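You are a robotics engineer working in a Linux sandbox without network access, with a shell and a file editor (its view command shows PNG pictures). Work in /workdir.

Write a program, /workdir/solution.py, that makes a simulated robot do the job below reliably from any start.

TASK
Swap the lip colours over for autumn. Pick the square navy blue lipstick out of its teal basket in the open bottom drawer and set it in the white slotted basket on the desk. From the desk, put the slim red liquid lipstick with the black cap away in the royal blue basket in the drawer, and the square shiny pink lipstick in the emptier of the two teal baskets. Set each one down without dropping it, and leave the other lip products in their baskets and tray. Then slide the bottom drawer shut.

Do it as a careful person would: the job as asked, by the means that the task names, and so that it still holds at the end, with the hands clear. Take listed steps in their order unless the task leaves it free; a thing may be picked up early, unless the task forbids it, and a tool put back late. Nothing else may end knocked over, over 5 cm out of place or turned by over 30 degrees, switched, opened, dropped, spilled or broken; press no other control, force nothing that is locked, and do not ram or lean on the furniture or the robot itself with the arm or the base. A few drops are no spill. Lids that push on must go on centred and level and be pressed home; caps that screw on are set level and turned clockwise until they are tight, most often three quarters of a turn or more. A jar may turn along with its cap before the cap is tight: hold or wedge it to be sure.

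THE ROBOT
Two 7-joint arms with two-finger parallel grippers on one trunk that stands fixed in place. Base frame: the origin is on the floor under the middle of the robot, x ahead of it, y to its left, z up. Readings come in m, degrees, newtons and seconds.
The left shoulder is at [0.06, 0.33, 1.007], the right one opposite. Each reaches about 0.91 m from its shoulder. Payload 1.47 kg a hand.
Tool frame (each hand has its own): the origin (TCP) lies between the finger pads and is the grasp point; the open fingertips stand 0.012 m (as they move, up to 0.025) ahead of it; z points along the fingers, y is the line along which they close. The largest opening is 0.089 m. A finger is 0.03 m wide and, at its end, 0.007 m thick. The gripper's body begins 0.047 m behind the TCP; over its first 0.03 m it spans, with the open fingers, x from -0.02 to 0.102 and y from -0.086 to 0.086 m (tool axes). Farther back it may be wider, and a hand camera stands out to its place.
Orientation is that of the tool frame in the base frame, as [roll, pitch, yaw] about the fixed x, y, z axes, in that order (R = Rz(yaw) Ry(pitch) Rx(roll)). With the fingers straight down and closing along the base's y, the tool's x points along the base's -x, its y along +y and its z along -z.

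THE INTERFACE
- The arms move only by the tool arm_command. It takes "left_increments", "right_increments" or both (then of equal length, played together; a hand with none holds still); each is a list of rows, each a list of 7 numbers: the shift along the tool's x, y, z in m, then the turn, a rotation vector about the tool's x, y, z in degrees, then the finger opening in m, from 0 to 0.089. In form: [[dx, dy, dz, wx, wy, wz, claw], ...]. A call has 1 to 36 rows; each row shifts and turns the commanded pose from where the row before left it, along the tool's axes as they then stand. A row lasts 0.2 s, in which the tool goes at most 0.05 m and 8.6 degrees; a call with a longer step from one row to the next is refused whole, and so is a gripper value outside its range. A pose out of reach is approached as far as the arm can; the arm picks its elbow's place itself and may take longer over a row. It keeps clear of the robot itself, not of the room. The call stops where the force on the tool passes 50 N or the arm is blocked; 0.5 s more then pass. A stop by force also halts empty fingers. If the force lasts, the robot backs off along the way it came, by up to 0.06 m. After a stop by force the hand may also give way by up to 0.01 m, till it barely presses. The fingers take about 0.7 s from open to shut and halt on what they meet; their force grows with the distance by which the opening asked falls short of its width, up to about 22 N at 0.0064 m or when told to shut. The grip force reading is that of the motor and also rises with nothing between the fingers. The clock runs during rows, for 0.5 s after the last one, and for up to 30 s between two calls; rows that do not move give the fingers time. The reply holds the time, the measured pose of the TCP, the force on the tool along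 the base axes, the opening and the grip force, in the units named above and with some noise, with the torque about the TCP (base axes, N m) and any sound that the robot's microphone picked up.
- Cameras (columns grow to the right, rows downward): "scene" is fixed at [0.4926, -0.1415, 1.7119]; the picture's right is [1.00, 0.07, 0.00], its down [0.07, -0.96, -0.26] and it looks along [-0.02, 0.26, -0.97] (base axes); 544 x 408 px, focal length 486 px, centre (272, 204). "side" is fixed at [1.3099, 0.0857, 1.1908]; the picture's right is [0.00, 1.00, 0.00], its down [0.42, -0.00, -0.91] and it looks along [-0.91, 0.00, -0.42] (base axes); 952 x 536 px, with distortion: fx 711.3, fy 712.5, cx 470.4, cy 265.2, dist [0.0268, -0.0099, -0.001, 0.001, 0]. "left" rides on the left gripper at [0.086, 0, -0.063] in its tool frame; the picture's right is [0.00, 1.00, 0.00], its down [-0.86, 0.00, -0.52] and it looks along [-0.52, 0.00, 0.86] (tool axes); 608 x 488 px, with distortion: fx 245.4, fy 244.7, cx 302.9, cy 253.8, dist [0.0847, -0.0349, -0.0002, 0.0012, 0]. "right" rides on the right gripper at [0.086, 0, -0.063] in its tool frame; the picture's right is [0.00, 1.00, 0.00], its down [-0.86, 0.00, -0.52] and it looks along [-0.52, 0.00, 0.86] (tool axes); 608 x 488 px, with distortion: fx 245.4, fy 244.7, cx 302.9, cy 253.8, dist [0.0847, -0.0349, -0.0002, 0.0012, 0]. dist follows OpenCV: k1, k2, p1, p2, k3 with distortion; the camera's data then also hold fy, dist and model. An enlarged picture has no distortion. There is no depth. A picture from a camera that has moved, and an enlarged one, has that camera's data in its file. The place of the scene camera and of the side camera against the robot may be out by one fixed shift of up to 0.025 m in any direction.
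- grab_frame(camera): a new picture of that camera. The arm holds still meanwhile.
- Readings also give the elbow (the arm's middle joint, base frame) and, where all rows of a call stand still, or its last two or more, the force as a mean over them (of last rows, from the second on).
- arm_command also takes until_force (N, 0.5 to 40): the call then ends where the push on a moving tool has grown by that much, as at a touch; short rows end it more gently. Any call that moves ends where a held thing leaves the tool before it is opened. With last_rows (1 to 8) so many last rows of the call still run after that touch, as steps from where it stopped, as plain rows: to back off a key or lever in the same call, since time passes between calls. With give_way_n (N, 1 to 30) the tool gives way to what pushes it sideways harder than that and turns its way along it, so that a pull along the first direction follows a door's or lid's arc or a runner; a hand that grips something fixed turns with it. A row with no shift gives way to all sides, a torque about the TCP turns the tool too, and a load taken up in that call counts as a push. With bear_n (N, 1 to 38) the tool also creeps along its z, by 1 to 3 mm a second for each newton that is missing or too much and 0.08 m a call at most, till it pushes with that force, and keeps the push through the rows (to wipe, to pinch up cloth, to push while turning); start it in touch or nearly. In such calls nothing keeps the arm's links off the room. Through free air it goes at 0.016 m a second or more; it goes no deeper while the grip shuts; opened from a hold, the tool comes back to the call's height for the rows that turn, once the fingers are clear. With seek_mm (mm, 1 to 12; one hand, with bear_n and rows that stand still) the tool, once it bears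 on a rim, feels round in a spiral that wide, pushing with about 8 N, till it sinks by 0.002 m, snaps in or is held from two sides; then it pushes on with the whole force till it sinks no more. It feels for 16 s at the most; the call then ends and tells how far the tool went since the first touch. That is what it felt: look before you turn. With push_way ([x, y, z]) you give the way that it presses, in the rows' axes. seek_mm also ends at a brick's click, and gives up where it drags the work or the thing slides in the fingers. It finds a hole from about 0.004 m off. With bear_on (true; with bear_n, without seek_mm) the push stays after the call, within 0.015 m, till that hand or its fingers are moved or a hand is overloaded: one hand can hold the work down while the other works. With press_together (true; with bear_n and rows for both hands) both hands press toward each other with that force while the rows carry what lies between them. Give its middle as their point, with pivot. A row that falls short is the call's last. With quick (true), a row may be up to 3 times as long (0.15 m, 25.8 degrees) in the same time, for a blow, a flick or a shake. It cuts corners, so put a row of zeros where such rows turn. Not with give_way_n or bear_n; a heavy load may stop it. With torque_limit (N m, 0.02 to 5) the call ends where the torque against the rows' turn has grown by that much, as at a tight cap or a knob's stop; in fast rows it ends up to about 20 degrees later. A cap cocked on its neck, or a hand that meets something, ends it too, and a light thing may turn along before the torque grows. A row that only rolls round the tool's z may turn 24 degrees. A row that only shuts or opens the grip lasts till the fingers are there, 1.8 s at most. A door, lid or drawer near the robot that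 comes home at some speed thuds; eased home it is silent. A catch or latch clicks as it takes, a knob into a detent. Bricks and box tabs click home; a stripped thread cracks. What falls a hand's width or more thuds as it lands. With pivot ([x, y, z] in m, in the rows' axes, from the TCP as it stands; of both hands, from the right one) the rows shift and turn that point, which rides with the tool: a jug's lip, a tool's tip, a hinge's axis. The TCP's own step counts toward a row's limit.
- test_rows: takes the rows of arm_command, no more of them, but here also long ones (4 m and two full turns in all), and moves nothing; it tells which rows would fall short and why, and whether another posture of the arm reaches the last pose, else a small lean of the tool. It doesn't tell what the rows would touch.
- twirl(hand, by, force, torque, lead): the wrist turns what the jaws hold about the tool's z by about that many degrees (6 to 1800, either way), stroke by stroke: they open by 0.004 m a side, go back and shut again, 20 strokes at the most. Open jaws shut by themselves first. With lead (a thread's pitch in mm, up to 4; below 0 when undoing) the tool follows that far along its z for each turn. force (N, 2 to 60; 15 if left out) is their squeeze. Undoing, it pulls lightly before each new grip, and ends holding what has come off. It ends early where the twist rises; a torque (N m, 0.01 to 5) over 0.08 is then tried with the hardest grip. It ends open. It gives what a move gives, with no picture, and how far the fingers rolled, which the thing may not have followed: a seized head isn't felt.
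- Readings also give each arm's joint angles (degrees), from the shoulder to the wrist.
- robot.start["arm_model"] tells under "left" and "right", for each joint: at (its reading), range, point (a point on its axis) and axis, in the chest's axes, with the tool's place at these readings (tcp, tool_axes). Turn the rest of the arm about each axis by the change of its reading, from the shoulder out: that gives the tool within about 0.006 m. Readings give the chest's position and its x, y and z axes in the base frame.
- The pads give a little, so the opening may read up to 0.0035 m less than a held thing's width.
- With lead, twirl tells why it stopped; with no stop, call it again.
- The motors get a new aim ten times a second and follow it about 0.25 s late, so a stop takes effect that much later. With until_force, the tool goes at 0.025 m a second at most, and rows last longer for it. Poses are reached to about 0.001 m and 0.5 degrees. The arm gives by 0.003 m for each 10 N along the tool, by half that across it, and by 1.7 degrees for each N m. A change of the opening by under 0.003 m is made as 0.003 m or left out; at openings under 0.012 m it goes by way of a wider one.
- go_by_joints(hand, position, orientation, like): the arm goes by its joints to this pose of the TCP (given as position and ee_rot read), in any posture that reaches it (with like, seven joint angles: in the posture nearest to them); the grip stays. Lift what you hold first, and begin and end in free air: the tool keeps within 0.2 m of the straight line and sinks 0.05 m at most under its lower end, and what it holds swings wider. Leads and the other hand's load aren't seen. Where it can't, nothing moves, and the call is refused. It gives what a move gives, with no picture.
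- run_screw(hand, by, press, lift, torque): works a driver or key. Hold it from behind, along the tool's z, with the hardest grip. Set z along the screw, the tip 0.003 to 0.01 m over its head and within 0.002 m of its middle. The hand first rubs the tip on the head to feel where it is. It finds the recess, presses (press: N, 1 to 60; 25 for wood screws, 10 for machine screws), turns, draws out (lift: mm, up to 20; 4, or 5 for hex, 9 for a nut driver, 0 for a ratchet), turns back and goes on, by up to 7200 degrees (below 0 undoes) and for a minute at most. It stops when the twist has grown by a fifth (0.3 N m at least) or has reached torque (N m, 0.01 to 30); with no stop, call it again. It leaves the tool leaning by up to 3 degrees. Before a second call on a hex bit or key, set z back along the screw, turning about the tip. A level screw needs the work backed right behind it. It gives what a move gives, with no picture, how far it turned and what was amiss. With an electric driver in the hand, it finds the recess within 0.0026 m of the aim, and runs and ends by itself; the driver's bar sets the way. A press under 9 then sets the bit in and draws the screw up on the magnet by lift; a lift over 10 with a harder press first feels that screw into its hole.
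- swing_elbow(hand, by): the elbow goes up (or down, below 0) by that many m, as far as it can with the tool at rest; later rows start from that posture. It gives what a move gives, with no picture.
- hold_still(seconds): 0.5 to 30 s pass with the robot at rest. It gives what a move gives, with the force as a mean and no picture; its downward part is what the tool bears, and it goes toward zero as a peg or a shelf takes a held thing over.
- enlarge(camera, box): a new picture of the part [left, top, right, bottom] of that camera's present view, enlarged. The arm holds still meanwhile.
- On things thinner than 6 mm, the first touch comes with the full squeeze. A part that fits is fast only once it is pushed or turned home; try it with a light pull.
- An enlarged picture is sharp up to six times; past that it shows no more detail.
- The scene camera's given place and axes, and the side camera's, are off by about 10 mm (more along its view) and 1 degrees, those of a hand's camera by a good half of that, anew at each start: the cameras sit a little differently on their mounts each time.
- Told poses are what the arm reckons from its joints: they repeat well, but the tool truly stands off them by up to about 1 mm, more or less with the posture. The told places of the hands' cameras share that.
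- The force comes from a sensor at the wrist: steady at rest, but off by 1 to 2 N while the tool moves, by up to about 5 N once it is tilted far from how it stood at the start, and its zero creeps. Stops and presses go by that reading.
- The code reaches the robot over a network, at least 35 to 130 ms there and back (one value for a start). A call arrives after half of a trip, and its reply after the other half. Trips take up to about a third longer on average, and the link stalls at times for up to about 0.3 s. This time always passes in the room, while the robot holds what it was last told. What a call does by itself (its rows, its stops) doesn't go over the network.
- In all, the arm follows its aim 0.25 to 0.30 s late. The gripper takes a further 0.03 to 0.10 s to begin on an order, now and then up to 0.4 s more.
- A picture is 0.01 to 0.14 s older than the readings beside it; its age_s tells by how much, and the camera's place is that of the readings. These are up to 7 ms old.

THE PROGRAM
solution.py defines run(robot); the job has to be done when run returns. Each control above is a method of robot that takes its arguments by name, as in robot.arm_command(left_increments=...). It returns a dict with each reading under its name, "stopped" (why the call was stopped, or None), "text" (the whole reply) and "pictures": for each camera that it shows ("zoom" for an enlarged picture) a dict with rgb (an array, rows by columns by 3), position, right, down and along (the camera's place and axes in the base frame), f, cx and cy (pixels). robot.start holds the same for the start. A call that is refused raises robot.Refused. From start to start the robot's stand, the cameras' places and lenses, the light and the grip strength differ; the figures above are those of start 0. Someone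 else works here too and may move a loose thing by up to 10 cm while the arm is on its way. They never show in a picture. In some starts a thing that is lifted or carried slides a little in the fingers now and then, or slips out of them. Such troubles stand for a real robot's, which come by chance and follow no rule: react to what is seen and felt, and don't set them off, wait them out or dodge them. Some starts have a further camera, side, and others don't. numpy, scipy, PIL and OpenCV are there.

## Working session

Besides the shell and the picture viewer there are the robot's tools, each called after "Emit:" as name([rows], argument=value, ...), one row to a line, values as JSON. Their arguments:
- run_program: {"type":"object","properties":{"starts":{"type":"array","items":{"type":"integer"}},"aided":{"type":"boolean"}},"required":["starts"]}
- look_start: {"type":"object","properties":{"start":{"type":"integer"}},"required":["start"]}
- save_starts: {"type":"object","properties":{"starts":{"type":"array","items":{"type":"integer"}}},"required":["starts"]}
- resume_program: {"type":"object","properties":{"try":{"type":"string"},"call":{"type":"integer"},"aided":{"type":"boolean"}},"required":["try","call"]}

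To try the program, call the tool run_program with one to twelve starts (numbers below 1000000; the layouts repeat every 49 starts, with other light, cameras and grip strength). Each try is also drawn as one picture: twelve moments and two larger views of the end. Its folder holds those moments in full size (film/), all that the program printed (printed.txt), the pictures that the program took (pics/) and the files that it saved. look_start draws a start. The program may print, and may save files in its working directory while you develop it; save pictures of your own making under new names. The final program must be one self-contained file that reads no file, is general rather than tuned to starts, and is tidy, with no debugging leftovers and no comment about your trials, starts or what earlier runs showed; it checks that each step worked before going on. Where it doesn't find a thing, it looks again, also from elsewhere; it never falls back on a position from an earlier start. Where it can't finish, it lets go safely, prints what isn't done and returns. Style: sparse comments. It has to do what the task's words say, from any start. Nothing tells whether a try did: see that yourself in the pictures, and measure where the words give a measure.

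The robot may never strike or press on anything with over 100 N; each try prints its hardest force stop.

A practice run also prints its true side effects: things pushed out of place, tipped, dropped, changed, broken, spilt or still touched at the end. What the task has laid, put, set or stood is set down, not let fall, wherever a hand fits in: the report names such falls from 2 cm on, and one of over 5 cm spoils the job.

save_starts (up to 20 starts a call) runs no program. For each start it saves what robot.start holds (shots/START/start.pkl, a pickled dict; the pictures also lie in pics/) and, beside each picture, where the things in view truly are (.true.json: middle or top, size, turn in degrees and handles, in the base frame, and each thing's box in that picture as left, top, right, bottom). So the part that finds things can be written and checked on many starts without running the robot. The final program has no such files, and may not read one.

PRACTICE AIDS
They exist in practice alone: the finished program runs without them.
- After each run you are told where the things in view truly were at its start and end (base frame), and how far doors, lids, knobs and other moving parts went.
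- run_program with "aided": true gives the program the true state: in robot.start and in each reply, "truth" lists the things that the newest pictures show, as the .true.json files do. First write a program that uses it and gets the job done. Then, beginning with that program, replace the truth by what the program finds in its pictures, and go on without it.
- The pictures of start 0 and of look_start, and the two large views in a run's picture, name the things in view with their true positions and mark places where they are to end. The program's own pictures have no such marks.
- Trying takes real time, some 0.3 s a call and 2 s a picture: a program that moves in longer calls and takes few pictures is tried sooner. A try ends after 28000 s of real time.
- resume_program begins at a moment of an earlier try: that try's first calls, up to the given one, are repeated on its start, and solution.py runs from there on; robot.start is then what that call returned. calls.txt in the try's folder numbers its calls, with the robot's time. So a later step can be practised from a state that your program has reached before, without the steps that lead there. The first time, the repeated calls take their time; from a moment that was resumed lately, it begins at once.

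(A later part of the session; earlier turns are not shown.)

```bash
cd /workdir && sed -n 1,420p solution.py
```

```text
"""Swap three lipsticks between the desk and the open drawer, then slide the drawer shut.

Everything is located with the hand cameras, whose mounts are first calibrated on the basket
rims and the fingers. Grips and set-downs are chosen for reach and clearance, and end by touch.
"""
import copy
import itertools
from dataclasses import dataclass, field, replace
from functools import cached_property, partial

import cv2
import numpy as np
from scipy import ndimage
from scipy.optimize import least_squares, minimize
from scipy.spatial import cKDTree
from scipy.spatial.transform import Rotation

UP = np.array([0.0, 0.0, 1.0])
FINGERS_DOWN = np.diag([1.0, -1.0, -1.0])
CORNERS = np.array(list(itertools.product((-1.0, 1.0), repeat=3)))
OPEN = 0.089

# Sizes of the things, in metres.
RIM_HALF = {'teal': (0.0625, 0.0795), 'blue': (0.0595, 0.0785), 'white': (0.0625, 0.0795)}
BASKET_DEPTH = 0.0535
BASKET_TAPER = 0.0115
BASKET_BASE = 0.002
LAYER = 0.018  # of lip products lying in a basket
DRAWER_FLOOR = 0.008
DRAWER_TOP = 0.075
DRAWER_HALF_WIDTH = 0.1475
DRAWER_LIP = 0.009
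FRONT_SETBACK = 0.014  # of the drawer's face behind its rim
RIM_BEAD = 0.0035
DRAWER_PITCH = 0.096
HANDLE = (0.047, 0.027, 0.042)  # half width, reach beyond the rim, height over the desk
CABINET = (0.165, 0.40, 0.315)  # half width, depth, height with what lies on it
RAIL_HEIGHT = 0.087
RAIL_SETBACK = 0.010

WOOD_WARMTH = 0.34  # log(R/B) of the desk


class Trouble(Exception):
    """A step did not work out."""


class Slipped(Trouble):
    """The fingers have lost what they held."""


def rotation(vector):
    return cv2.Rodrigues(np.array(vector, float))[0]


def turn(axis, degrees):
    return rotation(np.eye(3)['xyz'.index(axis)] * np.radians(degrees))


def unit(v):
    return v / np.maximum(np.linalg.norm(v, axis=-1, keepdims=True), 1e-9)


def wrap(degrees):
    return (degrees + 180.0) % 360.0 - 180.0


def heading(v):
    return np.degrees(np.arctan2(v[1], v[0]))


def ramp(x, zero, one):
    return np.clip((x - zero) / (one - zero), 0.0, 1.0)


def either_way(*sizes):
    return [0] + [sign * size for size in sizes for sign in (1, -1)]


def span(low, high, step):
    return np.linspace(low, high, int(np.ceil(abs(high - low) / step)) + 1)


def lattice(xs, ys, zs):
    return np.stack(np.meshgrid(xs, ys, zs, indexing='ij'), -1).reshape(-1, 3)


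def level_grid(centre, half, step):
    """A level grid of points around centre; rows run along y and columns along x."""
    ticks = np.arange(-round(half / step), round(half / step) + 1) * step
    x, y = np.meshgrid(ticks, ticks)
    return centre + np.stack([x, y, np.zeros_like(x)], -1)


def box_distance(points, centre, half):
    d = np.abs(points - centre) - half
    return np.linalg.norm(np.maximum(d, 0), axis=-1) + np.minimum(d.max(-1), 0)


def segment_distance(points, a, b):
    a, b = np.asarray(a), np.asarray(b)
    t = np.clip((points - a) @ (b - a) / ((b - a) @ (b - a)), 0, 1)
    return np.linalg.norm(points - a - t[:, None] * (b - a), axis=1)


@dataclass
class Pose:
    p: np.ndarray
    R: np.ndarray

    def world(self, points):
        return np.asarray(points) @ self.R.T + self.p

    def local(self, points):
        return (np.asarray(points) - self.p) @ self.R

    def shifted(self, by):
        return Pose(self.p + by, self.R)

    def backed(self, distance):
        return self.shifted(-distance * self.R[:, 2])

    def carry(self, inner):
        return Pose(self.world(inner.p), self.R @ inner.R)

    def inverse(self):
        return Pose(-self.p @ self.R, self.R.T)

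    def near(self, other, distance, degrees):
        angle = np.degrees(np.linalg.norm(cv2.Rodrigues(self.R.T @ other.R)[0]))
        return np.linalg.norm(self.p - other.p) < distance and angle < degrees


# ---------------------------------------------------------------- the gripper's shape

HAND_BOXES = np.array([
    [[0.000, 0.0, -0.067], [0.028, 0.052, 0.020]],
    [[0.000, 0.0, -0.120], [0.037, 0.052, 0.035]],
    [[-0.040, 0.0, -0.098], [0.015, 0.019, 0.024]],
    [[0.087, 0.0, -0.064], [0.016, 0.022, 0.017]],
    [[0.055, 0.0, -0.090], [0.025, 0.008, 0.022]]])
HAND_CORNERS = (HAND_BOXES[:, None, 0] + CORNERS * HAND_BOXES[:, None, 1]).reshape(-1, 3)


def knuckle_angle(gap):
    return np.arcsin((gap / 2 - 0.009) / 0.055)


def tip_ahead(gap):
    return 0.055 * np.cos(knuckle_angle(gap)) - 0.0305


def fingertip_corners(gap):
    return lattice([-0.015, 0.015], [-gap / 2 - 0.007, gap / 2 + 0.007], [tip_ahead(gap)])


def finger_links(gap):
    """One finger as bars in the tool's yz plane: start, end, radius, half width along x."""
    pad, tip, angle = gap / 2, tip_ahead(gap), knuckle_angle(gap) + 0.44
    elbow = (0.035 + 0.0506 * np.sin(angle), -0.091 + 0.0506 * np.cos(angle))
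    return [((pad + 0.0035, tip - 0.002), (pad + 0.0035, tip - 0.040), 0.0035, 0.015),
            ((pad + 0.0080, tip - 0.015), (pad + 0.0085, tip - 0.040), 0.0050, 0.015),
            ((pad + 0.0110, tip - 0.046), (pad + 0.0260, tip - 0.061), 0.0060, 0.017),
            ((pad + 0.0260, tip - 0.061), elbow, 0.0050, 0.008),
            (elbow, (0.035, -0.091), 0.0050, 0.008)]


def hand_distance(points, gap):
    """Distance from points in the tool frame to the gripper and wrist."""
    side = np.c_[np.abs(points[:, 1]), points[:, 2]]
    parts = [box_distance(points, centre, half) for centre, half in HAND_BOXES]
    parts.append(segment_distance(points, (0, 0, -0.185), (0, 0, -0.26)) - 0.052)
    for a, b, radius, half in finger_links(gap):
        across, along = segment_distance(side, a, b) - radius, np.abs(points[:, 0]) - half
        parts.append(np.hypot(np.maximum(across, 0), np.maximum(along, 0))
                     + np.minimum(np.maximum(across, along), 0))
    return np.min(parts, axis=0)


def finger_edges(gap):
    """Points on the fingers' outline in the hand camera, with outward normals and tangents."""
    pad, tip, rows = gap / 2, tip_ahead(gap), []
    for s in (1, -1):
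        rows += [([0.015, s * (pad + 0.0075), tip + z], [0, s, 0], [0, 0, 1])
                 for z in np.linspace(-0.0095, -0.0035, 4)]
        rows += [([x, s * pad, tip - 0.0012], [0, 0, 1], [1, 0, 0])
                 for x in np.linspace(-0.009, 0.009, 7)]
        rows += [([-0.0144, s * pad, tip + z], [-1, 0, 0], [0, 0, 1])
                 for z in np.linspace(-0.0295, -0.0055, 7)]
        rows += [([0.0133, s * (pad + y), tip + 0.0005], [1, 0, 0], [0, 1, 0])
                 for y in np.linspace(0.003, 0.005, 3)]
    return np.array(rows, float).transpose(1, 0, 2)


# ---------------------------------------------------------------- pictures

# Likelihoods from a = log(R/G) and b = log(B/G), both relative to grey, and log brightness v.
COLOURS = {
    'teal': lambda a, b, v: ramp(a, -0.36, -0.66) * ramp(b, 0.09, 0.22) * ramp(b, 0.58, 0.48),
    'blue': lambda a, b, v: ramp(a, -0.46, -0.76) * ramp(b, 0.48, 0.58),
    'white': lambda a, b, v: ramp(a - b, 0.26, 0.08) * ramp(abs(a + b), 0.14, 0.07) * ramp(v, 4.4, 4.8),
    'navy': lambda a, b, v: np.maximum(ramp(b, 0.28, 0.44) * ramp(a + b, -0.3, 0.1),
                                       ramp(b, 0.21, 0.36) * ramp(v, 3.55, 3.15) * ramp(a, -1.46, -1.06)),
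    'red': lambda a, b, v: ramp(a, 0.3, 0.5) * ramp(b, -0.14, -0.04),
    'black': lambda a, b, v: ramp(v, 4.8, 4.45) * ramp(a, 0.22, 0.1) * ramp(a, -0.56, -0.26) * ramp(b, 0.31, 0.16),
    'pink': lambda a, b, v: np.maximum(ramp(a + b, 0.06, 0.17) * ramp(a, 1.09, 0.74) * ramp(a, -0.16, -0.01)
                                       * ramp(v, 4.0, 4.3), 0.7 * ramp(v, 5.45, 5.54) * ramp(a + b, -0.02, 0.04)),
    'glint': lambda a, b, v: ramp(a, -0.35, -0.15) * ramp(a, 0.9, 0.6) * ramp(b, -0.25, -0.12) * ramp(v, 3.9, 4.2),
}


class Camera:
    """What has been learnt about one camera: the error of its mount and its colour cast."""

    def __init__(self):
        self.mount = np.zeros(6)
        self.cast = np.zeros(2)


class View:
    def __init__(self, picture, camera, tool=None, gap=OPEN, held=None):
        self.rgb = np.asarray(picture['rgb'], np.float32)
        self.camera, self.tool, self.gap, self.held = camera, tool, gap, held
        axes = np.array([picture['right'], picture['down'], picture['along']], float).T
        self.told = Pose(np.array(picture['position'], float), Rotation.from_matrix(axes).as_matrix())
        self.focal = np.array([picture['f'], picture.get('fy', picture['f'])])
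        self.centre = np.array([picture['cx'], picture['cy']]) - 0.5
        self.dist = np.array(picture.get('dist', np.zeros(5)), float)
        self.likelihoods, self.counted = {}, 1.0
        self.set_mount(camera.mount)

    def set_mount(self, mount):
        self.pose = self.told.carry(Pose(mount[:3], rotation(mount[3:])))

    def project(self, points):
        q = self.pose.local(points)
        depth = np.maximum(q[..., 2], 1e-3)
        x, y = np.clip(q[..., 0] / depth, -9, 9), np.clip(q[..., 1] / depth, -9, 9)
        r2 = np.minimum(x * x + y * y, 2.9)
        k1, k2, p1, p2, k3 = self.dist
        gain = 1 + r2 * (k1 + r2 * (k2 + r2 * k3))
        return np.stack([x * gain + 2 * p1 * x * y + p2 * (r2 + 2 * x * x),
                         y * gain + p1 * (r2 + 2 * y * y) + 2 * p2 * x * y], -1) * self.focal + self.centre

    def rays(self, pixels):
        matrix = np.array([[self.focal[0], 0, self.centre[0]], [0, self.focal[1], self.centre[1]], [0, 0, 1]])
        flat = cv2.undistortPoints(np.array(pixels, float).reshape(-1, 1, 2), matrix, self.dist)[:, 0]
        return unit(np.c_[flat, np.ones(len(flat))]) @ self.pose.R.T

    def on_level(self, pixels, z):
        rays = self.rays(pixels)
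        return self.pose.p + rays * (z - self.pose.p[2]) / np.minimum(rays[:, 2:], -0.05)

    def sample(self, image, points):
        return read_pixels(image, self.project(points))

    @cached_property
    def logs(self):
        r, g, b = np.log(cv2.GaussianBlur(self.rgb, (0, 0), 0.7) + 4).transpose(2, 0, 1)
        return r - g, b - g, (r + g + b) / 3

    @cached_property
    def open_view(self):
        """1 where neither the gripper nor its load hides the room."""
        mask = np.ones(self.rgb.shape[:2], np.uint8)
        if self.tool is not None:
            boxes = [] if self.held is None else [self.held.pose.world(CORNERS * (self.held.half + 0.003))]
            for (a, b, radius, half), s in itertools.product(finger_links(self.gap)[:4], (1, -1)):
                ends = np.array([[0, s * y, z] for y, z in (a, b)])[:, None]
                boxes.append((ends + CORNERS * [half + 0.001, radius + 0.001, radius]).reshape(-1, 3))
            for box in boxes:
                outline = cv2.convexHull(self.project(self.tool.world(box)).round().astype(np.int32))
                cv2.fillConvexPoly(mask, outline, 0)
            mask[int(0.9 * len(mask)):] = 0
        return mask.astype(np.float32)

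    def colour(self, name):
        key = (name, *self.camera.cast)
        if key not in self.likelihoods:
            a, b, value = self.logs
            found = COLOURS[name](a - self.camera.cast[0], b - self.camera.cast[1], value)
            self.likelihoods[key] = (found * self.open_view * self.counted).astype(np.float32)
        return self.likelihoods[key]

    def since(self, before, level, keep=None):
        """This view with colour only where it differs from an earlier one, and over the points keep."""
        rows, columns = self.rgb.shape[:2]
        pixels = lattice(np.arange(rows), np.arange(columns), [0])[:, 1::-1]
        at = before.project(self.on_level(pixels, level)).reshape(rows, columns, 2)
        change, near = 0, np.ones((3, 3))
        for new, old, weight in zip(self.logs, before.logs, (1.0, 1.0, 0.6)):
            old = read_pixels(old, at)
            old += np.median(new - old)
            change += weight * np.maximum(np.maximum(new - cv2.dilate(old, near), cv2.erode(old, near) - new), 0)
        changed = cv2.morphologyEx(ramp(change, 0.07, 0.16), cv2.MORPH_OPEN, near)
        view = copy.copy(self)
        view.likelihoods, view.counted = {}, cv2.dilate(changed, near)
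        if keep is not None:
            cv2.fillConvexPoly(view.counted, cv2.convexHull(self.project(keep).round().astype(np.int32)), 1.0)
        return view

    def contrast(self, name):
        """An image that falls steeply across the outer edge of a thing of that kind."""
        r, g, b = self.rgb.transpose(2, 0, 1)
        if name == 'finger':
            return -60 * np.log((r + g + b) / 3 + 20)
        if name in ('white', 'grey'):
            return 2 * (b - r * float(np.exp(self.camera.cast[1] - self.camera.cast[0] - WOOD_WARMTH)))
        return g - r if name == 'teal' else b - g


def read_pixels(image, pixels):
    at = np.atleast_3d(pixels if pixels.ndim == 3 else pixels[None]).astype(np.float32)
    values = cv2.remap(image, at[..., 0], at[..., 1], cv2.INTER_LINEAR)
    return values if pixels.ndim == 3 else values[0]


def seek_edges(view, image, points, normals, tangents, reach):
    """Finds the steepest outward fall of image within reach pixels of each model edge point."""
    at = view.project(points)
    along = unit(view.project(points + 1e-3 * tangents) - at)
    out = along[:, ::-1] * [1, -1]
    out *= np.sign(((view.project(points + 1e-3 * normals) - at) * out).sum(1, keepdims=True))
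    steps = np.arange(-reach - 1, reach + 1.01, 0.25)
    lines = at[:, None] + steps[:, None] * out[:, None]
    profile = np.mean([read_pixels(image, lines + k * along[:, None]) for k in (-1, 0, 1)], axis=0)
    fall, steps = profile[:, :-8] - profile[:, 8:], steps[4:-4]
    best = (fall * (1 - 0.3 * (steps / reach) ** 2)).argmax(1)
    peak = fall[np.arange(len(fall)), best]
    weight = np.maximum(fall - 0.6 * peak[:, None], 0) * (np.abs(steps - steps[best][:, None]) < 1.6)
    offset = weight @ steps / np.maximum(weight.sum(1), 1e-6)
    return at + offset[:, None] * out, out, peak > 10


# ---------------------------------------------------------------- baskets and drawer

@dataclass(eq=False)
class Basket:
    kind: str
    pose: Pose  # middle of the rim; y runs along the long side
    contents: np.ndarray = field(default_factory=lambda: np.zeros((0, 3)))  # in its own frame

    @property
    def half(self):
        return np.array(RIM_HALF[self.kind])

    @property
    def floor(self):
        return self.pose.p[2] - BASKET_DEPTH

    @property
    def levels(self):
        return [self.floor, self.floor + LAYER]

    def holds(self, point, margin=0.0):
        return bool(np.all(np.abs(self.pose.local(point)[:2]) < self.half - margin))

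    def outline(self):
        points, normals = [], []
        for k in range(4):
            out, along = self.half if k % 2 == 0 else self.half[::-1]
            side = turn('z', 90 * k)
            points += [side @ [out, t * (along - 0.018), 0] for t in np.linspace(-1, 1, 10)]
            normals += [side[:, 0]] * 10
        return np.array(points), np.array(normals)

    def walls(self):
        rings = []
        for depth in span(0, BASKET_DEPTH, 0.005):
            x, y = self.half - 0.002 - BASKET_TAPER * depth / BASKET_DEPTH
            ring = np.vstack([lattice([-x, x], span(-y, y, 0.005), [-depth]),
                              lattice(span(-x, x, 0.005), [-y, y], [-depth])])
            core = np.clip(ring, [0.011 - x, 0.011 - y, -1], [x - 0.011, y - 0.011, 1])
            rings.append(core + 0.011 * unit(ring - core))
        return self.pose.world(np.vstack(rings))

    def survey(self, views):
        """Notes the parts of the floor that lie covered; returns the share that is bare."""
        x, y = self.half - BASKET_TAPER - 0.006
        cells = lattice(span(-x, x, 0.004), span(-y, y, 0.004), [0.006 - BASKET_DEPTH])
        points, bare, seen = self.pose.world(cells), 0, 0
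        for view in views:
            eye = self.pose.local(view.pose.p)
            entry = cells + (eye - cells) * cells[:, 2:] / (cells[:, 2:] - eye[2])
            inside = np.all(np.abs(entry[:, :2]) < self.half - 0.005, axis=1)
            seen += inside * view.sample(view.open_view, points)
            bare += inside * view.sample(view.colour(self.kind), points)
        covered = bare < 0.4 * seen
        self.contents = cells[covered] + UP * (LAYER - 0.006)
        return 1 - covered.sum() / max((seen > 0).sum(), 1)


@dataclass(eq=False)
class Drawer:
    pose: Pose  # middle of the front rim's outer edge; y points out of the cabinet
    travel: float = 0.0
    kind = 'grey'

    def outline(self):
        front = lattice(span(-0.12, 0.12, 0.01), [0], [0])
        sides = lattice([-DRAWER_HALF_WIDTH, DRAWER_HALF_WIDTH], span(-0.26, -0.03, 0.012), [0])
        normals = np.vstack([np.tile([0, 1.0, 0], (len(front), 1)), unit(sides * [1, 0, 0])])
        return np.vstack([front, sides]), normals

    def holds(self, point, margin=0.0):
        x, y, _ = self.pose.local(point)
        return abs(x) < DRAWER_HALF_WIDTH - margin and y < -margin

    def walls(self):
        inner, ys = DRAWER_HALF_WIDTH - DRAWER_LIP - RIM_BEAD, span(-self.travel, 0, 0.006)
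        half, reach, height = HANDLE
        return self.pose.world(np.vstack([
            lattice([-DRAWER_HALF_WIDTH, -inner, inner, DRAWER_HALF_WIDTH], ys, [RIM_BEAD]),
            lattice(span(-inner, inner, 0.006), [-DRAWER_LIP, 0], [RIM_BEAD]),
            lattice(span(-half, half, 0.006), [0.01, reach], [height + RIM_BEAD - DRAWER_TOP])]))

    def cabinet(self, margin):
        """Points a margin outside the cabinet and the handles of its other drawers."""
        half, depth, height = np.array(CABINET) + margin
        grip, reach, level = HANDLE
```

```bash
cd /workdir && sed -n 420,905p solution.py
```

```text
        grip, reach, level = HANDLE
        back = span(-depth, margin, 0.025)
        points = np.vstack([
            lattice(span(-half, half, 0.015), [margin], span(RAIL_HEIGHT + margin, height, 0.015)),
            lattice([-half, half], back, span(0, height, 0.025)),
            lattice(span(-half, half, 0.025), back, [height]),
            lattice(span(-grip - margin, grip + margin, 0.008), [reach + margin],
                    [level + k * DRAWER_PITCH + dz for k in (1, 2) for dz in (-margin, margin)])])
        return self.pose.world(points - [0, self.travel, DRAWER_TOP - RIM_BEAD])


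def fit_rims(views, things, camera=None, free_height=False, reaches=(12, 7, 4, 2.5), slack=0.05):
    """Fits the poses of rims, and the mount of a camera if given, to the edges in the views.

    Returns for each thing the share of its visible rim that was matched."""
    outlines = [thing.outline() for thing in things]
    starts = [thing.pose for thing in things]
    shared = 6 * (camera is not None) + free_height
    x = np.zeros(shared + 3 * len(things))
    spread = np.r_[np.full(shared, 0.05), np.tile([slack, slack, 0.05], len(things))]
    if camera is not None:
        x[:6], spread[:6] = camera.mount, [0.006] * 3 + [0.012] * 3

    def apply(values):
        if camera is not None:
            for view in views:
                view.set_mount(values[:6])
        rise = values[shared - 1] if free_height else 0.0
        return [Pose(start.p + [dx, dy, rise], turn('z', np.degrees(spin)) @ start.R)
                for start, (dx, dy, spin) in zip(starts, values[shared:].reshape(-1, 3))]

    def misses(values):
        poses = apply(values)
        return [weight * ((view.project((view.tool if k is None else poses[k]).world(model)) - at) * out).sum(1)
                for view, k, model, at, out, weight in matches]

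    for reach in reaches:
        poses, matches, visible = apply(x), [], np.zeros(len(things))
        for view in views:
            for k, (thing, pose, (model, normals)) in enumerate(zip(things, poses, outlines)):
                points, normals = pose.world(model), normals @ pose.R.T
                at, out, found = seek_edges(view, view.contrast(thing.kind), points, normals,
                                            np.cross(UP, normals), reach)
                sight = view.pose.p - points
                overhangs = (sight * normals).sum(1) < 0.18 * sight[:, 2]
                shown = overhangs & (read_pixels(view.open_view, at + 3 * out) > 0.99)
                visible[k] += shown.sum()
                matches.append((view, k, model[shown & found], at[shown & found], out[shown & found], 1.0))
            if camera is not None:
                model, normals, tangents = finger_edges(view.gap)
                at, out, found = seek_edges(view, view.contrast('finger'), view.tool.world(model),
                                            normals @ view.tool.R.T, tangents @ view.tool.R.T, 1.7 * reach)
                matches.append((view, None, model[found], at[found], out[found], 0.5))
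        x = least_squares(lambda values: np.r_[np.concatenate(misses(values)) * 5 / reach, values / spread],
                          x, loss='cauchy', x_scale=0.001, max_nfev=12).x
    matched = np.zeros(len(things))
    for match, miss in zip(matches, misses(x)):
        if match[1] is not None:
            matched[match[1]] += (np.abs(miss) < 0.4 * reaches[-1]).sum()
    for thing, pose in zip(things, apply(x)):
        thing.pose = pose
    if camera is not None:
        camera.mount = x[:6]
    return matched / np.maximum(visible, 20)


def filled_mask(view, kinds, grid):
    mask = view.sample(sum(view.colour(kind) for kind in kinds), grid) > 0.5
    return ndimage.binary_fill_holes(mask)


def rough_baskets(views):
    """Where the sight lines to the largest teal and blue patches come together, or None."""
    sightings = {'teal': [], 'blue': []}
    for view, kind in itertools.product(views, sightings):
        mask = cv2.morphologyEx((view.colour(kind) > 0.5).astype(np.uint8), cv2.MORPH_CLOSE, np.ones((9, 9)))
        _, _, stats, centres = cv2.connectedComponentsWithStats(mask)
        areas = stats[1:, cv2.CC_STAT_AREA]
        if areas.max(initial=0) > 600:
            sightings[kind].append((view, centres[1 + areas.argmax()]))
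    if len(sightings['teal']) < 2 or not sightings['blue']:
        return None

    def meeting(z):
        groups = [np.vstack([view.on_level(pixel, z) for view, pixel in seen]) for seen in sightings.values()]
        middles = [np.median(group, axis=0) for group in groups]
        misses = np.concatenate([np.linalg.norm(group - middle, axis=1) for group, middle in zip(groups, middles)])
        return np.minimum(misses, 0.08).mean(), middles

    miss, (teal, blue) = min(map(meeting, np.arange(0.55, 0.95, 0.005)), key=lambda found: found[0])
    return (teal, blue) if miss < 0.045 and 0.08 < np.linalg.norm(teal - blue) < 0.25 else None


def rim_height(views, centre):
    """The level on which the drawer's coloured baskets have the same outline in all views."""
    def agreement(z):
        grid = level_grid(np.r_[centre[:2], z], 0.22, 0.003)
        masks = [filled_mask(view, ('teal', 'blue'), grid) for view in views]
        seen = [view.sample(view.open_view, grid) > 0.99 for view in views]
        pairs = list(itertools.combinations(range(len(views)), 2))
        both = sum((masks[i] & masks[j]).sum() for i, j in pairs)
        either = sum(((masks[i] | masks[j]) & seen[i] & seen[j]).sum() for i, j in pairs)
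        return both / max(either, 1)

    return max(centre[2] + np.arange(-0.06, 0.1, 0.005), key=agreement)


def basket_guesses(views, kind, centre, half, count):
    """The best places for a basket-shaped patch of its colour on the level of centre."""
    step = 0.003
    grid = level_grid(centre, half, step)
    seen = sum(view.sample(view.open_view, grid) for view in views)
    image = sum(filled_mask(view, (kind,), grid) for view in views) / np.maximum(seen, 1)
    image = image.astype(np.float32)
    patch, angles, scores = level_grid(np.zeros(3), 0.115, step), np.arange(0, 180, 4.0), []
    for angle in angles:
        d = box_distance((patch @ turn('z', angle))[..., :2], 0, np.array(RIM_HALF[kind]) - 0.012) - 0.012
        inner, band, around = d < 0, (d < 0) & (d > -0.01), (d > 0) & (d < 0.01)
        kernel = 0.5 * inner / inner.sum() + 0.5 * band / band.sum() - 0.7 * around / around.sum()
        scores.append(cv2.filter2D(image, -1, kernel.astype(np.float32), borderType=cv2.BORDER_CONSTANT))
    scores, guesses = np.array(scores), []
    for _ in range(count):
        k, row, column = np.unravel_index(scores.argmax(), scores.shape)
        if scores[k, row, column] < 0.25:
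            break
        guesses.append(Basket(kind, Pose(grid[row, column], turn('z', angles[k]))))
        scores[:, np.linalg.norm(grid - grid[row, column], axis=-1) < 0.11] = -1
    return guesses


def best_basket(views, guesses):
    """Fits the guesses; returns the one whose rim matches best about on its level, or None."""
    fits = [(guess.floor, fit_rims(views, [guess], free_height=True)[0], guess) for guess in guesses]
    matches = [(share, guess) for level, share, guess in fits if share > 0.75 and abs(guess.floor - level) < 0.005]
    return max(matches, key=lambda match: match[0], default=(0, None))[1]


def find_drawer(views, baskets, desk):
    """Finds the grey rim around the baskets; the teal ones stand side by side at its front."""
    teal = [basket.pose.p for basket in baskets if basket.kind == 'teal']
    blue = next(basket.pose.p for basket in baskets if basket.kind == 'blue')
    middle, across = np.mean(teal, axis=0), unit(teal[0] - teal[1])
    if np.cross(UP, across) @ (middle - blue) < 0:
        across = -across
    frame = Pose(np.r_[middle[:2], desk + DRAWER_TOP - RIM_BEAD], turn('z', heading(across)))
    guesses = [Drawer(Pose(frame.world([dx, dy, 0]), frame.R)) for dx in (-0.012, 0.012) for dy in (0.095, 0.12)]
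    shares = [fit_rims(views, [guess])[0] for guess in guesses]
    return guesses[int(np.argmax(shares))] if max(shares) > 0.4 else None


def colour_cast(views, drawer):
    """The colour in which the camera shows the drawer's grey rim."""
    points, normals = drawer.outline()
    rim = drawer.pose.world(points - 0.004 * normals + UP * RIM_BEAD)
    return np.median(np.vstack([np.c_[view.sample(view.logs[0], rim), view.sample(view.logs[1], rim)]
                                [view.sample(view.open_view, rim) > 0.99] for view in views]), axis=0)


def measure_travel(views, drawer, desk):
    """How far the drawer stands out: up to the first bright rail that crosses its whole width."""
    ys = np.arange(-0.18, -0.42, -0.001)
    grid = lattice(span(-0.125, 0.125, 0.005), ys, [desk + RAIL_HEIGHT - drawer.pose.p[2]])
    grid = drawer.pose.world(grid).reshape(-1, len(ys), 3)
    found = []
    for view in views:
        seen = view.sample(view.open_view, grid) > 0.99
        value = np.where(seen, view.sample(view.logs[2], grid), np.nan)
        rise = value[:, 4:] - value[:, :-4]
        count = np.isfinite(rise).sum(0)
        score = np.minimum(np.nan_to_num(rise), 0.5).sum(0) / np.maximum(count, 1) * (count > 20)
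        strong = np.flatnonzero(score > 0.35)
        if len(strong):
            edge = strong[strong < strong[0] + 6]
            found.append(-ys[2:-2][edge].mean() - RAIL_SETBACK)
    return float(np.median(found)) if found else None


# ---------------------------------------------------------------- lipsticks

@dataclass(eq=False)
class Lipstick:
    name: str
    length: float
    width: float
    parts: tuple  # colour, from, to (along its length), width, the ends that do not show the colour
    holds: tuple  # where along its length it may be gripped when it lies, best first
    mirror: bool = False
    pose: Pose = None  # z points up; x runs along it when it lies
    upright: bool = False
    quality: float = 0.0

    @property
    def half(self):
        w, length = self.width / 2, self.length / 2
        return np.array([w, w, length] if self.upright else [length, w, w])

    @property
    def bottom(self):
        return self.pose.world(CORNERS * self.half)[:, 2].min()

    def surface(self):
        return self.pose.world(lattice(*[span(-h, h, 0.008) for h in self.half]))

    def lowered(self, level):
        return replace(self, pose=self.pose.shifted(UP * (level - self.bottom)))

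    def covers(self, points, margin=0.008):
        return box_distance(self.pose.local(points), 0, self.half + [0, 0, 0.01]) < margin

    def patches(self, eye, top_only=False):
        """For each part: its colour, its corners and those of a blank end turned to the eye."""
        for colour, low, high, width, blank in self.parts:
            box = CORNERS * [(high - low) / 2, width / 2, width / 2] + [(high + low) / 2, 0, 0]
            facing = int(self.pose.local(eye)[0] > high) - int(self.pose.local(eye)[0] < low)
            end = box[CORNERS[:, 0] == facing] if facing in blank else None
            box = box[:, ::-1] if self.upright else box
            yield ('glint', box[box[:, 2] > 0], end) if top_only else (colour, box, end)


SQUARE_HOLDS = (0, 0.01, -0.01, 0.022, -0.022)
NAVY = Lipstick('navy lipstick', 0.066, 0.02, (('navy', -0.033, 0.033, 0.02, ()),), SQUARE_HOLDS)
PINK = Lipstick('pink lipstick', 0.065, 0.02, (('pink', -0.0325, 0.0325, 0.02, ()),), SQUARE_HOLDS, mirror=True)
RED = Lipstick('red liquid lipstick', 0.1155, 0.015,
               (('red', -0.0145, 0.0525, 0.012, (-1, 1)), ('black', -0.0578, -0.0145, 0.015, (1,))),
               (0.004, 0.013, 0.022, -0.008, -0.025, 0.035))
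MIN_QUALITY = 0.45


def depth_inside(pixels, corners):
    """How far pixels lie inside the convex hull of the projected corners."""
    hull = cv2.convexHull(corners.astype(np.float32))[:, 0].astype(float)
    inward = unit(np.roll(hull, -1, axis=0) - hull)[:, ::-1] * [-1, 1]
    return (pixels @ inward.T - (hull * inward).sum(1)).min(1)


class Patch:
    """The pixels round one coloured part of a lipstick in one view."""

    def __init__(self, view, pose, colour, corners, end, margin=0.014):
        self.view, self.corners, self.end = view, corners, end
        self.scale = view.focal[0] / np.linalg.norm(pose.world(corners.mean(0)) - view.pose.p)
        outline, stride = view.project(pose.world(corners)), max(1, int(self.scale * 0.0011))
        low = np.maximum(outline.min(0) - margin * self.scale, 0).astype(int)
        high = np.minimum(outline.max(0) + margin * self.scale, view.rgb.shape[1::-1]).astype(int)
        pixels = lattice(np.arange(low[0], high[0], stride), np.arange(low[1], high[1], stride), [0])[:, :2]
        depth = depth_inside(pixels, outline)
        near = (depth > -margin * self.scale) & (view.open_view[pixels[:, 1], pixels[:, 0]] > 0)
        self.pixels, self.values = pixels[near], view.colour(colour)[pixels[near, 1], pixels[near, 0]]
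        self.area = cv2.contourArea(cv2.convexHull(outline.astype(np.float32))) / stride ** 2
        self.visible = (depth[near] > 0).sum() > max(0.3 * self.area, 12)

    def cover(self, pose):
        """How far each pixel lies inside the outline, and how much of it should show the colour."""
        depth = depth_inside(self.pixels, self.view.project(pose.world(self.corners)))
        shown = ramp(depth, -1, 1)
        if self.end is not None:
            shown = shown - ramp(depth_inside(self.pixels, self.view.project(pose.world(self.end))), -1, 1)
        return depth / self.scale, shown

    def score(self, pose):
        return self.cover(pose)[1] @ (2 * self.values - 1) / self.area

    def quality(self, pose):
        depth, shown = self.cover(pose)
        inside, around = shown > 0.5, (depth < -0.002) & (depth > -0.008)
        return self.values[inside].mean() - self.values[around].mean() if inside.any() and around.any() else 0.0


class Silhouette:
    """Scores poses of a lipstick, near its present one, by the colours that it would cover."""

    def __init__(self, item, views, top_only=False):
        patches = [[Patch(view, item.pose, *part) for part in item.patches(view.pose.p, top_only)] for view in views]
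        self.patches = [patch for parts in patches for patch in parts if patch.visible]
        self.main = [parts[0] for parts in patches if parts[0].visible]

    def score(self, pose):
        return sum(patch.score(pose) for patch in self.patches) / max(len(self.patches), 1)

    def quality(self, pose):
        """1 when the outline is full of its main colour and its surroundings have none of it."""
        return float(sum(patch.quality(pose) for patch in self.main)) / max(len(self.main), 1)

    def fit(self, place, steps, stiffness=0.0):
        """The best of the poses place(values), searched from zero with the given first steps."""
        def cost(u):
            return stiffness * u @ u - self.score(place(u * steps))

        simplex = np.vstack([np.zeros(len(steps)), np.eye(len(steps))])
        best = minimize(cost, simplex[0], method='Nelder-Mead',
                        options=dict(initial_simplex=simplex, xatol=0.02, fatol=5e-4, maxfev=70 * len(steps)))
        return place(best.x * steps)


def refine(item, views, top_only=False, loose=False):
    """Fits a lipstick's place and heading; when loose, also its height and slope."""
    steps = np.array([0.004, 0.004, 12.0 if item.upright else 6.0] + [0.005, 6.0] * loose)
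    for _ in range(2):
        def place(values, start=item.pose):
            dx, dy, spin, rise, slope = np.r_[values, 0, 0][:5]
            return Pose(start.p + [dx, dy, rise], turn('z', spin) @ start.R @ turn('y', slope))

        silhouette = Silhouette(item, views, top_only)
        item = replace(item, pose=silhouette.fit(place, steps))
    return replace(item, quality=Silhouette(item, views, top_only).quality(item.pose))


def lipstick_guesses(item, view, levels):
    """Rough poses from each patch of the lipstick's main colour, resting on each level."""
    colour, low, high = item.parts[0][:3]
    mask = cv2.morphologyEx((view.colour(colour) > 0.5).astype(np.uint8), cv2.MORPH_CLOSE, np.ones((5, 5)))
    count, labels, stats, _ = cv2.connectedComponentsWithStats(mask)
    for label in sorted(range(1, count), key=lambda k: -stats[k, cv2.CC_STAT_AREA])[:8]:
        if stats[label, cv2.CC_STAT_AREA] < 30:
            break
        pixels = np.argwhere(labels == label)[:, ::-1]
        pixels = pixels[::max(1, len(pixels) // 300)]
        for level in levels:
            points = view.on_level(pixels, level + item.width / 2)
            middle = points.mean(0)
            along = heading(np.linalg.eigh(np.cov(points[:, :2].T))[1][:, 1])
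            for angle in (along, along + 180) if len(item.parts) > 1 else (along,):
                frame = turn('z', angle)
                yield replace(item, upright=False, pose=Pose(middle - frame[:, 0] * (low + high) / 2, frame))
            if len(item.parts) == 1:
                for height, angle in itertools.product((0.5, 1.0), (0, 30, 60)):
                    middle = view.on_level(pixels, level + height * item.length).mean(0)
                    middle[2] = level + item.length / 2
                    yield replace(item, upright=True, pose=Pose(middle, turn('z', angle)))


# ---------------------------------------------------------------- arms

SHOULDER = (0.06, 0.33)
WRIST_BACK = 0.247
WRIST_OFFSET = 0.076
UPPER_ARM = 0.298
FOREARM = 0.351
FOREARM_KINK = 12.7  # between its axis and the line from elbow to wrist
FOREARM_BULGE = 0.06
MAX_REACH = 0.634
MAX_TWIST = 140.0
MIN_WRIST_BEND = 28.0
MAX_ROWS = 36
GIVE = 0.0008  # of the arm and fingers under load, metres per newton


def hand_axes(yaw, lean=np.zeros(3)):
    """Fingers down, then tipped towards the level vector lean by its length in degrees."""
    return rotation(np.radians([lean[1], -lean[0], 0])) @ turn('z', yaw) @ FINGERS_DOWN


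def posture_pose(posture):
    return Pose(posture[:3], hand_axes(posture[5], posture[3:5]))


def interpolate(postures, step):
    """Poses along straight legs between postures, a row apart."""
    poses = []
    for a, b in zip(postures, postures[1:]):
        rows = max(np.linalg.norm((b - a)[:3]) / step, (np.linalg.norm((b - a)[3:5]) + abs(b - a)[5]) / 7.5)
        poses += [posture_pose(a + t * (b - a)) for t in np.linspace(0, 1, int(rows) + 2)[1:]]
    return poses


class Arm:
    def __init__(self, robot, side, readings):
        self.robot, self.side, self.readings = robot, side, readings
        self.sign = 1 if side == 'left' else -1
        self.shoulder = np.array(readings['chest position']) + [SHOULDER[0], self.sign * SHOULDER[1], 0]
        self.camera = Camera()
        self.opening = OPEN
        self.held = None  # a lipstick, with its pose in the tool frame
        self.parked = False
        self.first_views = []  # of the drawer, before this hand took anything

    def read(self, name):
        return np.array(self.readings[f'{self.side}_{name}'], float)

    @property
    def pose(self):
        return Pose(self.read('position'), Rotation.from_euler('xyz', self.read('ee_rot'), degrees=True).as_matrix())

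    @property
    def gap(self):
        return float(self.read('finger_gap'))

    @property
    def load(self):
        return float(np.linalg.norm(self.read('contact_force')))

    def posture(self, pose=None):
        """Position, lean and yaw, with the yaw on the turn that the last joint allows."""
        twist = self.sign * self.read('joint angles')[6] if pose is None else 0.0
        pose = pose or self.pose
        lean = unit(pose.R[:2, 2]) * np.degrees(np.arccos(np.clip(-pose.R[2, 2], -1, 1)))
        yaw = -heading(pose.R[:, 0] @ hand_axes(0, lean))
        expected = heading(pose.p - self.shoulder) + twist
        return np.r_[pose.p, lean, expected + wrap(yaw - expected)]

    def joints(self, pose):
        """The places of the hand's root, the wrist and, roughly, the elbow."""
        fingers = pose.R[:, 2]
        root = pose.p - WRIST_BACK * fingers
        out = root - self.shoulder
        wrist = root - WRIST_OFFSET * unit(out - (out @ fingers) * fingers)
        reach, line = np.linalg.norm(wrist - self.shoulder), unit(wrist - self.shoulder)
        along = (reach ** 2 + UPPER_ARM ** 2 - FOREARM ** 2) / (2 * reach)
        rise = np.sqrt(max(UPPER_ARM ** 2 - along ** 2, 0))
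        return root, wrist, self.shoulder + along * line + rise * unit(UP - line[2] * line)

    def bars(self, pose):
        """The wrist and the forearm, which bulges to the outer side, as bars: start, end, radius."""
        root, wrist, elbow = self.joints(pose)
        fingers, left = pose.R[:, 2], unit(np.cross(UP, wrist - self.shoulder))
        hinge = unit(np.cross(rotation(np.radians(FOREARM_KINK) * left) @ (wrist - elbow), fingers))
        wrist = root - WRIST_OFFSET * np.cross(fingers, hinge)
        bulge = wrist + FOREARM_BULGE * self.sign * hinge
        return (root, wrist, 0.055), (wrist, bulge, 0.045), (bulge, elbow, 0.045), (wrist, elbow, 0.055)

    def extent(self, pose):
        return np.linalg.norm(self.joints(pose)[1] - self.shoulder)

    def strain(self, pose):
        """0 for a comfortable pose, infinite for one that the arm cannot take."""
        root, wrist, elbow = self.joints(pose)
        reach = np.linalg.norm(wrist - self.shoulder)
        bend = np.degrees(np.arctan2((wrist - elbow) @ unit(root - wrist), (wrist - elbow) @ pose.R[:, 2]))
        twist = abs(wrap(self.posture(pose)[5] - heading(pose.p - self.shoulder)))
        if not 0.25 < reach < MAX_REACH or bend < MIN_WRIST_BEND or twist > MAX_TWIST:
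            return np.inf
        return float(ramp(reach, MAX_REACH - 0.025, MAX_REACH) + ramp(twist, MAX_TWIST - 35, MAX_TWIST))

    def command(self, rows, **options):
        return self.check(self.robot.arm_command(**{f'{self.side}_increments': rows}, **options))

    def go_by_joints(self, pose, like):
        """Returns whether the arm got to pose, in the posture nearest to the joint angles like."""
        angles = Rotation.from_matrix(pose.R).as_euler('xyz', degrees=True)
        try:
            self.check(self.robot.go_by_joints(hand=self.side, position=pose.p.tolist(),
                                               orientation=angles.tolist(), like=list(like)))
        except self.robot.Refused:
            return False
        return self.pose.near(pose, 0.01, 5.0)

    def check(self, reply):
        """Takes in the readings of a move; returns why it was stopped, if it was."""
        self.readings.update(reply)
        self.parked = False
        if self.held is not None and self.gap < 0.6 * self.held.width:
            name, self.held = self.held.name, None
            raise Slipped(f'the {name} slipped out of the fingers')
        return reply['stopped']

    def follow(self, postures, step, **options):
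        """Goes through the postures; returns why it was stopped, if it was."""
        poses = interpolate([self.posture()] + postures, step)
        for first in range(0, len(poses), MAX_ROWS - 1):
            rows, last, load = [], self.pose, self.load
            for pose in poses[first:first + MAX_ROWS - 1]:
                spin = np.degrees(cv2.Rodrigues(last.R.T @ pose.R)[0][:, 0])
                rows.append([*map(float, last.local(pose.p)), *map(float, spin), self.opening])
                last = pose
            stopped = self.command(rows + [[0.0] * 6 + [self.opening]], **options)
            if stopped or not self.pose.near(last, 0.007 + GIVE * max(load, self.load), 5.0):
                return stopped or 'it fell short'
        return None

    def move(self, postures, step=0.03, **options):
        stopped = self.follow(postures, step, **options)
        if stopped:
            raise Trouble(f'the {self.side} arm did not get through: {stopped}')

    def feel(self, pose, force, step):
        """Moves straight to pose unless it meets something; returns whether it did."""
        return self.follow([self.posture(pose)], step, until_force=float(force)) is not None

    def set_fingers(self, opening):
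        self.opening = float(opening)
        self.command([[0.0] * 6 + [self.opening]] * 3)

    def look(self):
        picture = self.robot.grab_frame(camera=self.side)['pictures'][self.side]
        return View(picture, self.camera, self.pose, self.gap, self.held)
```

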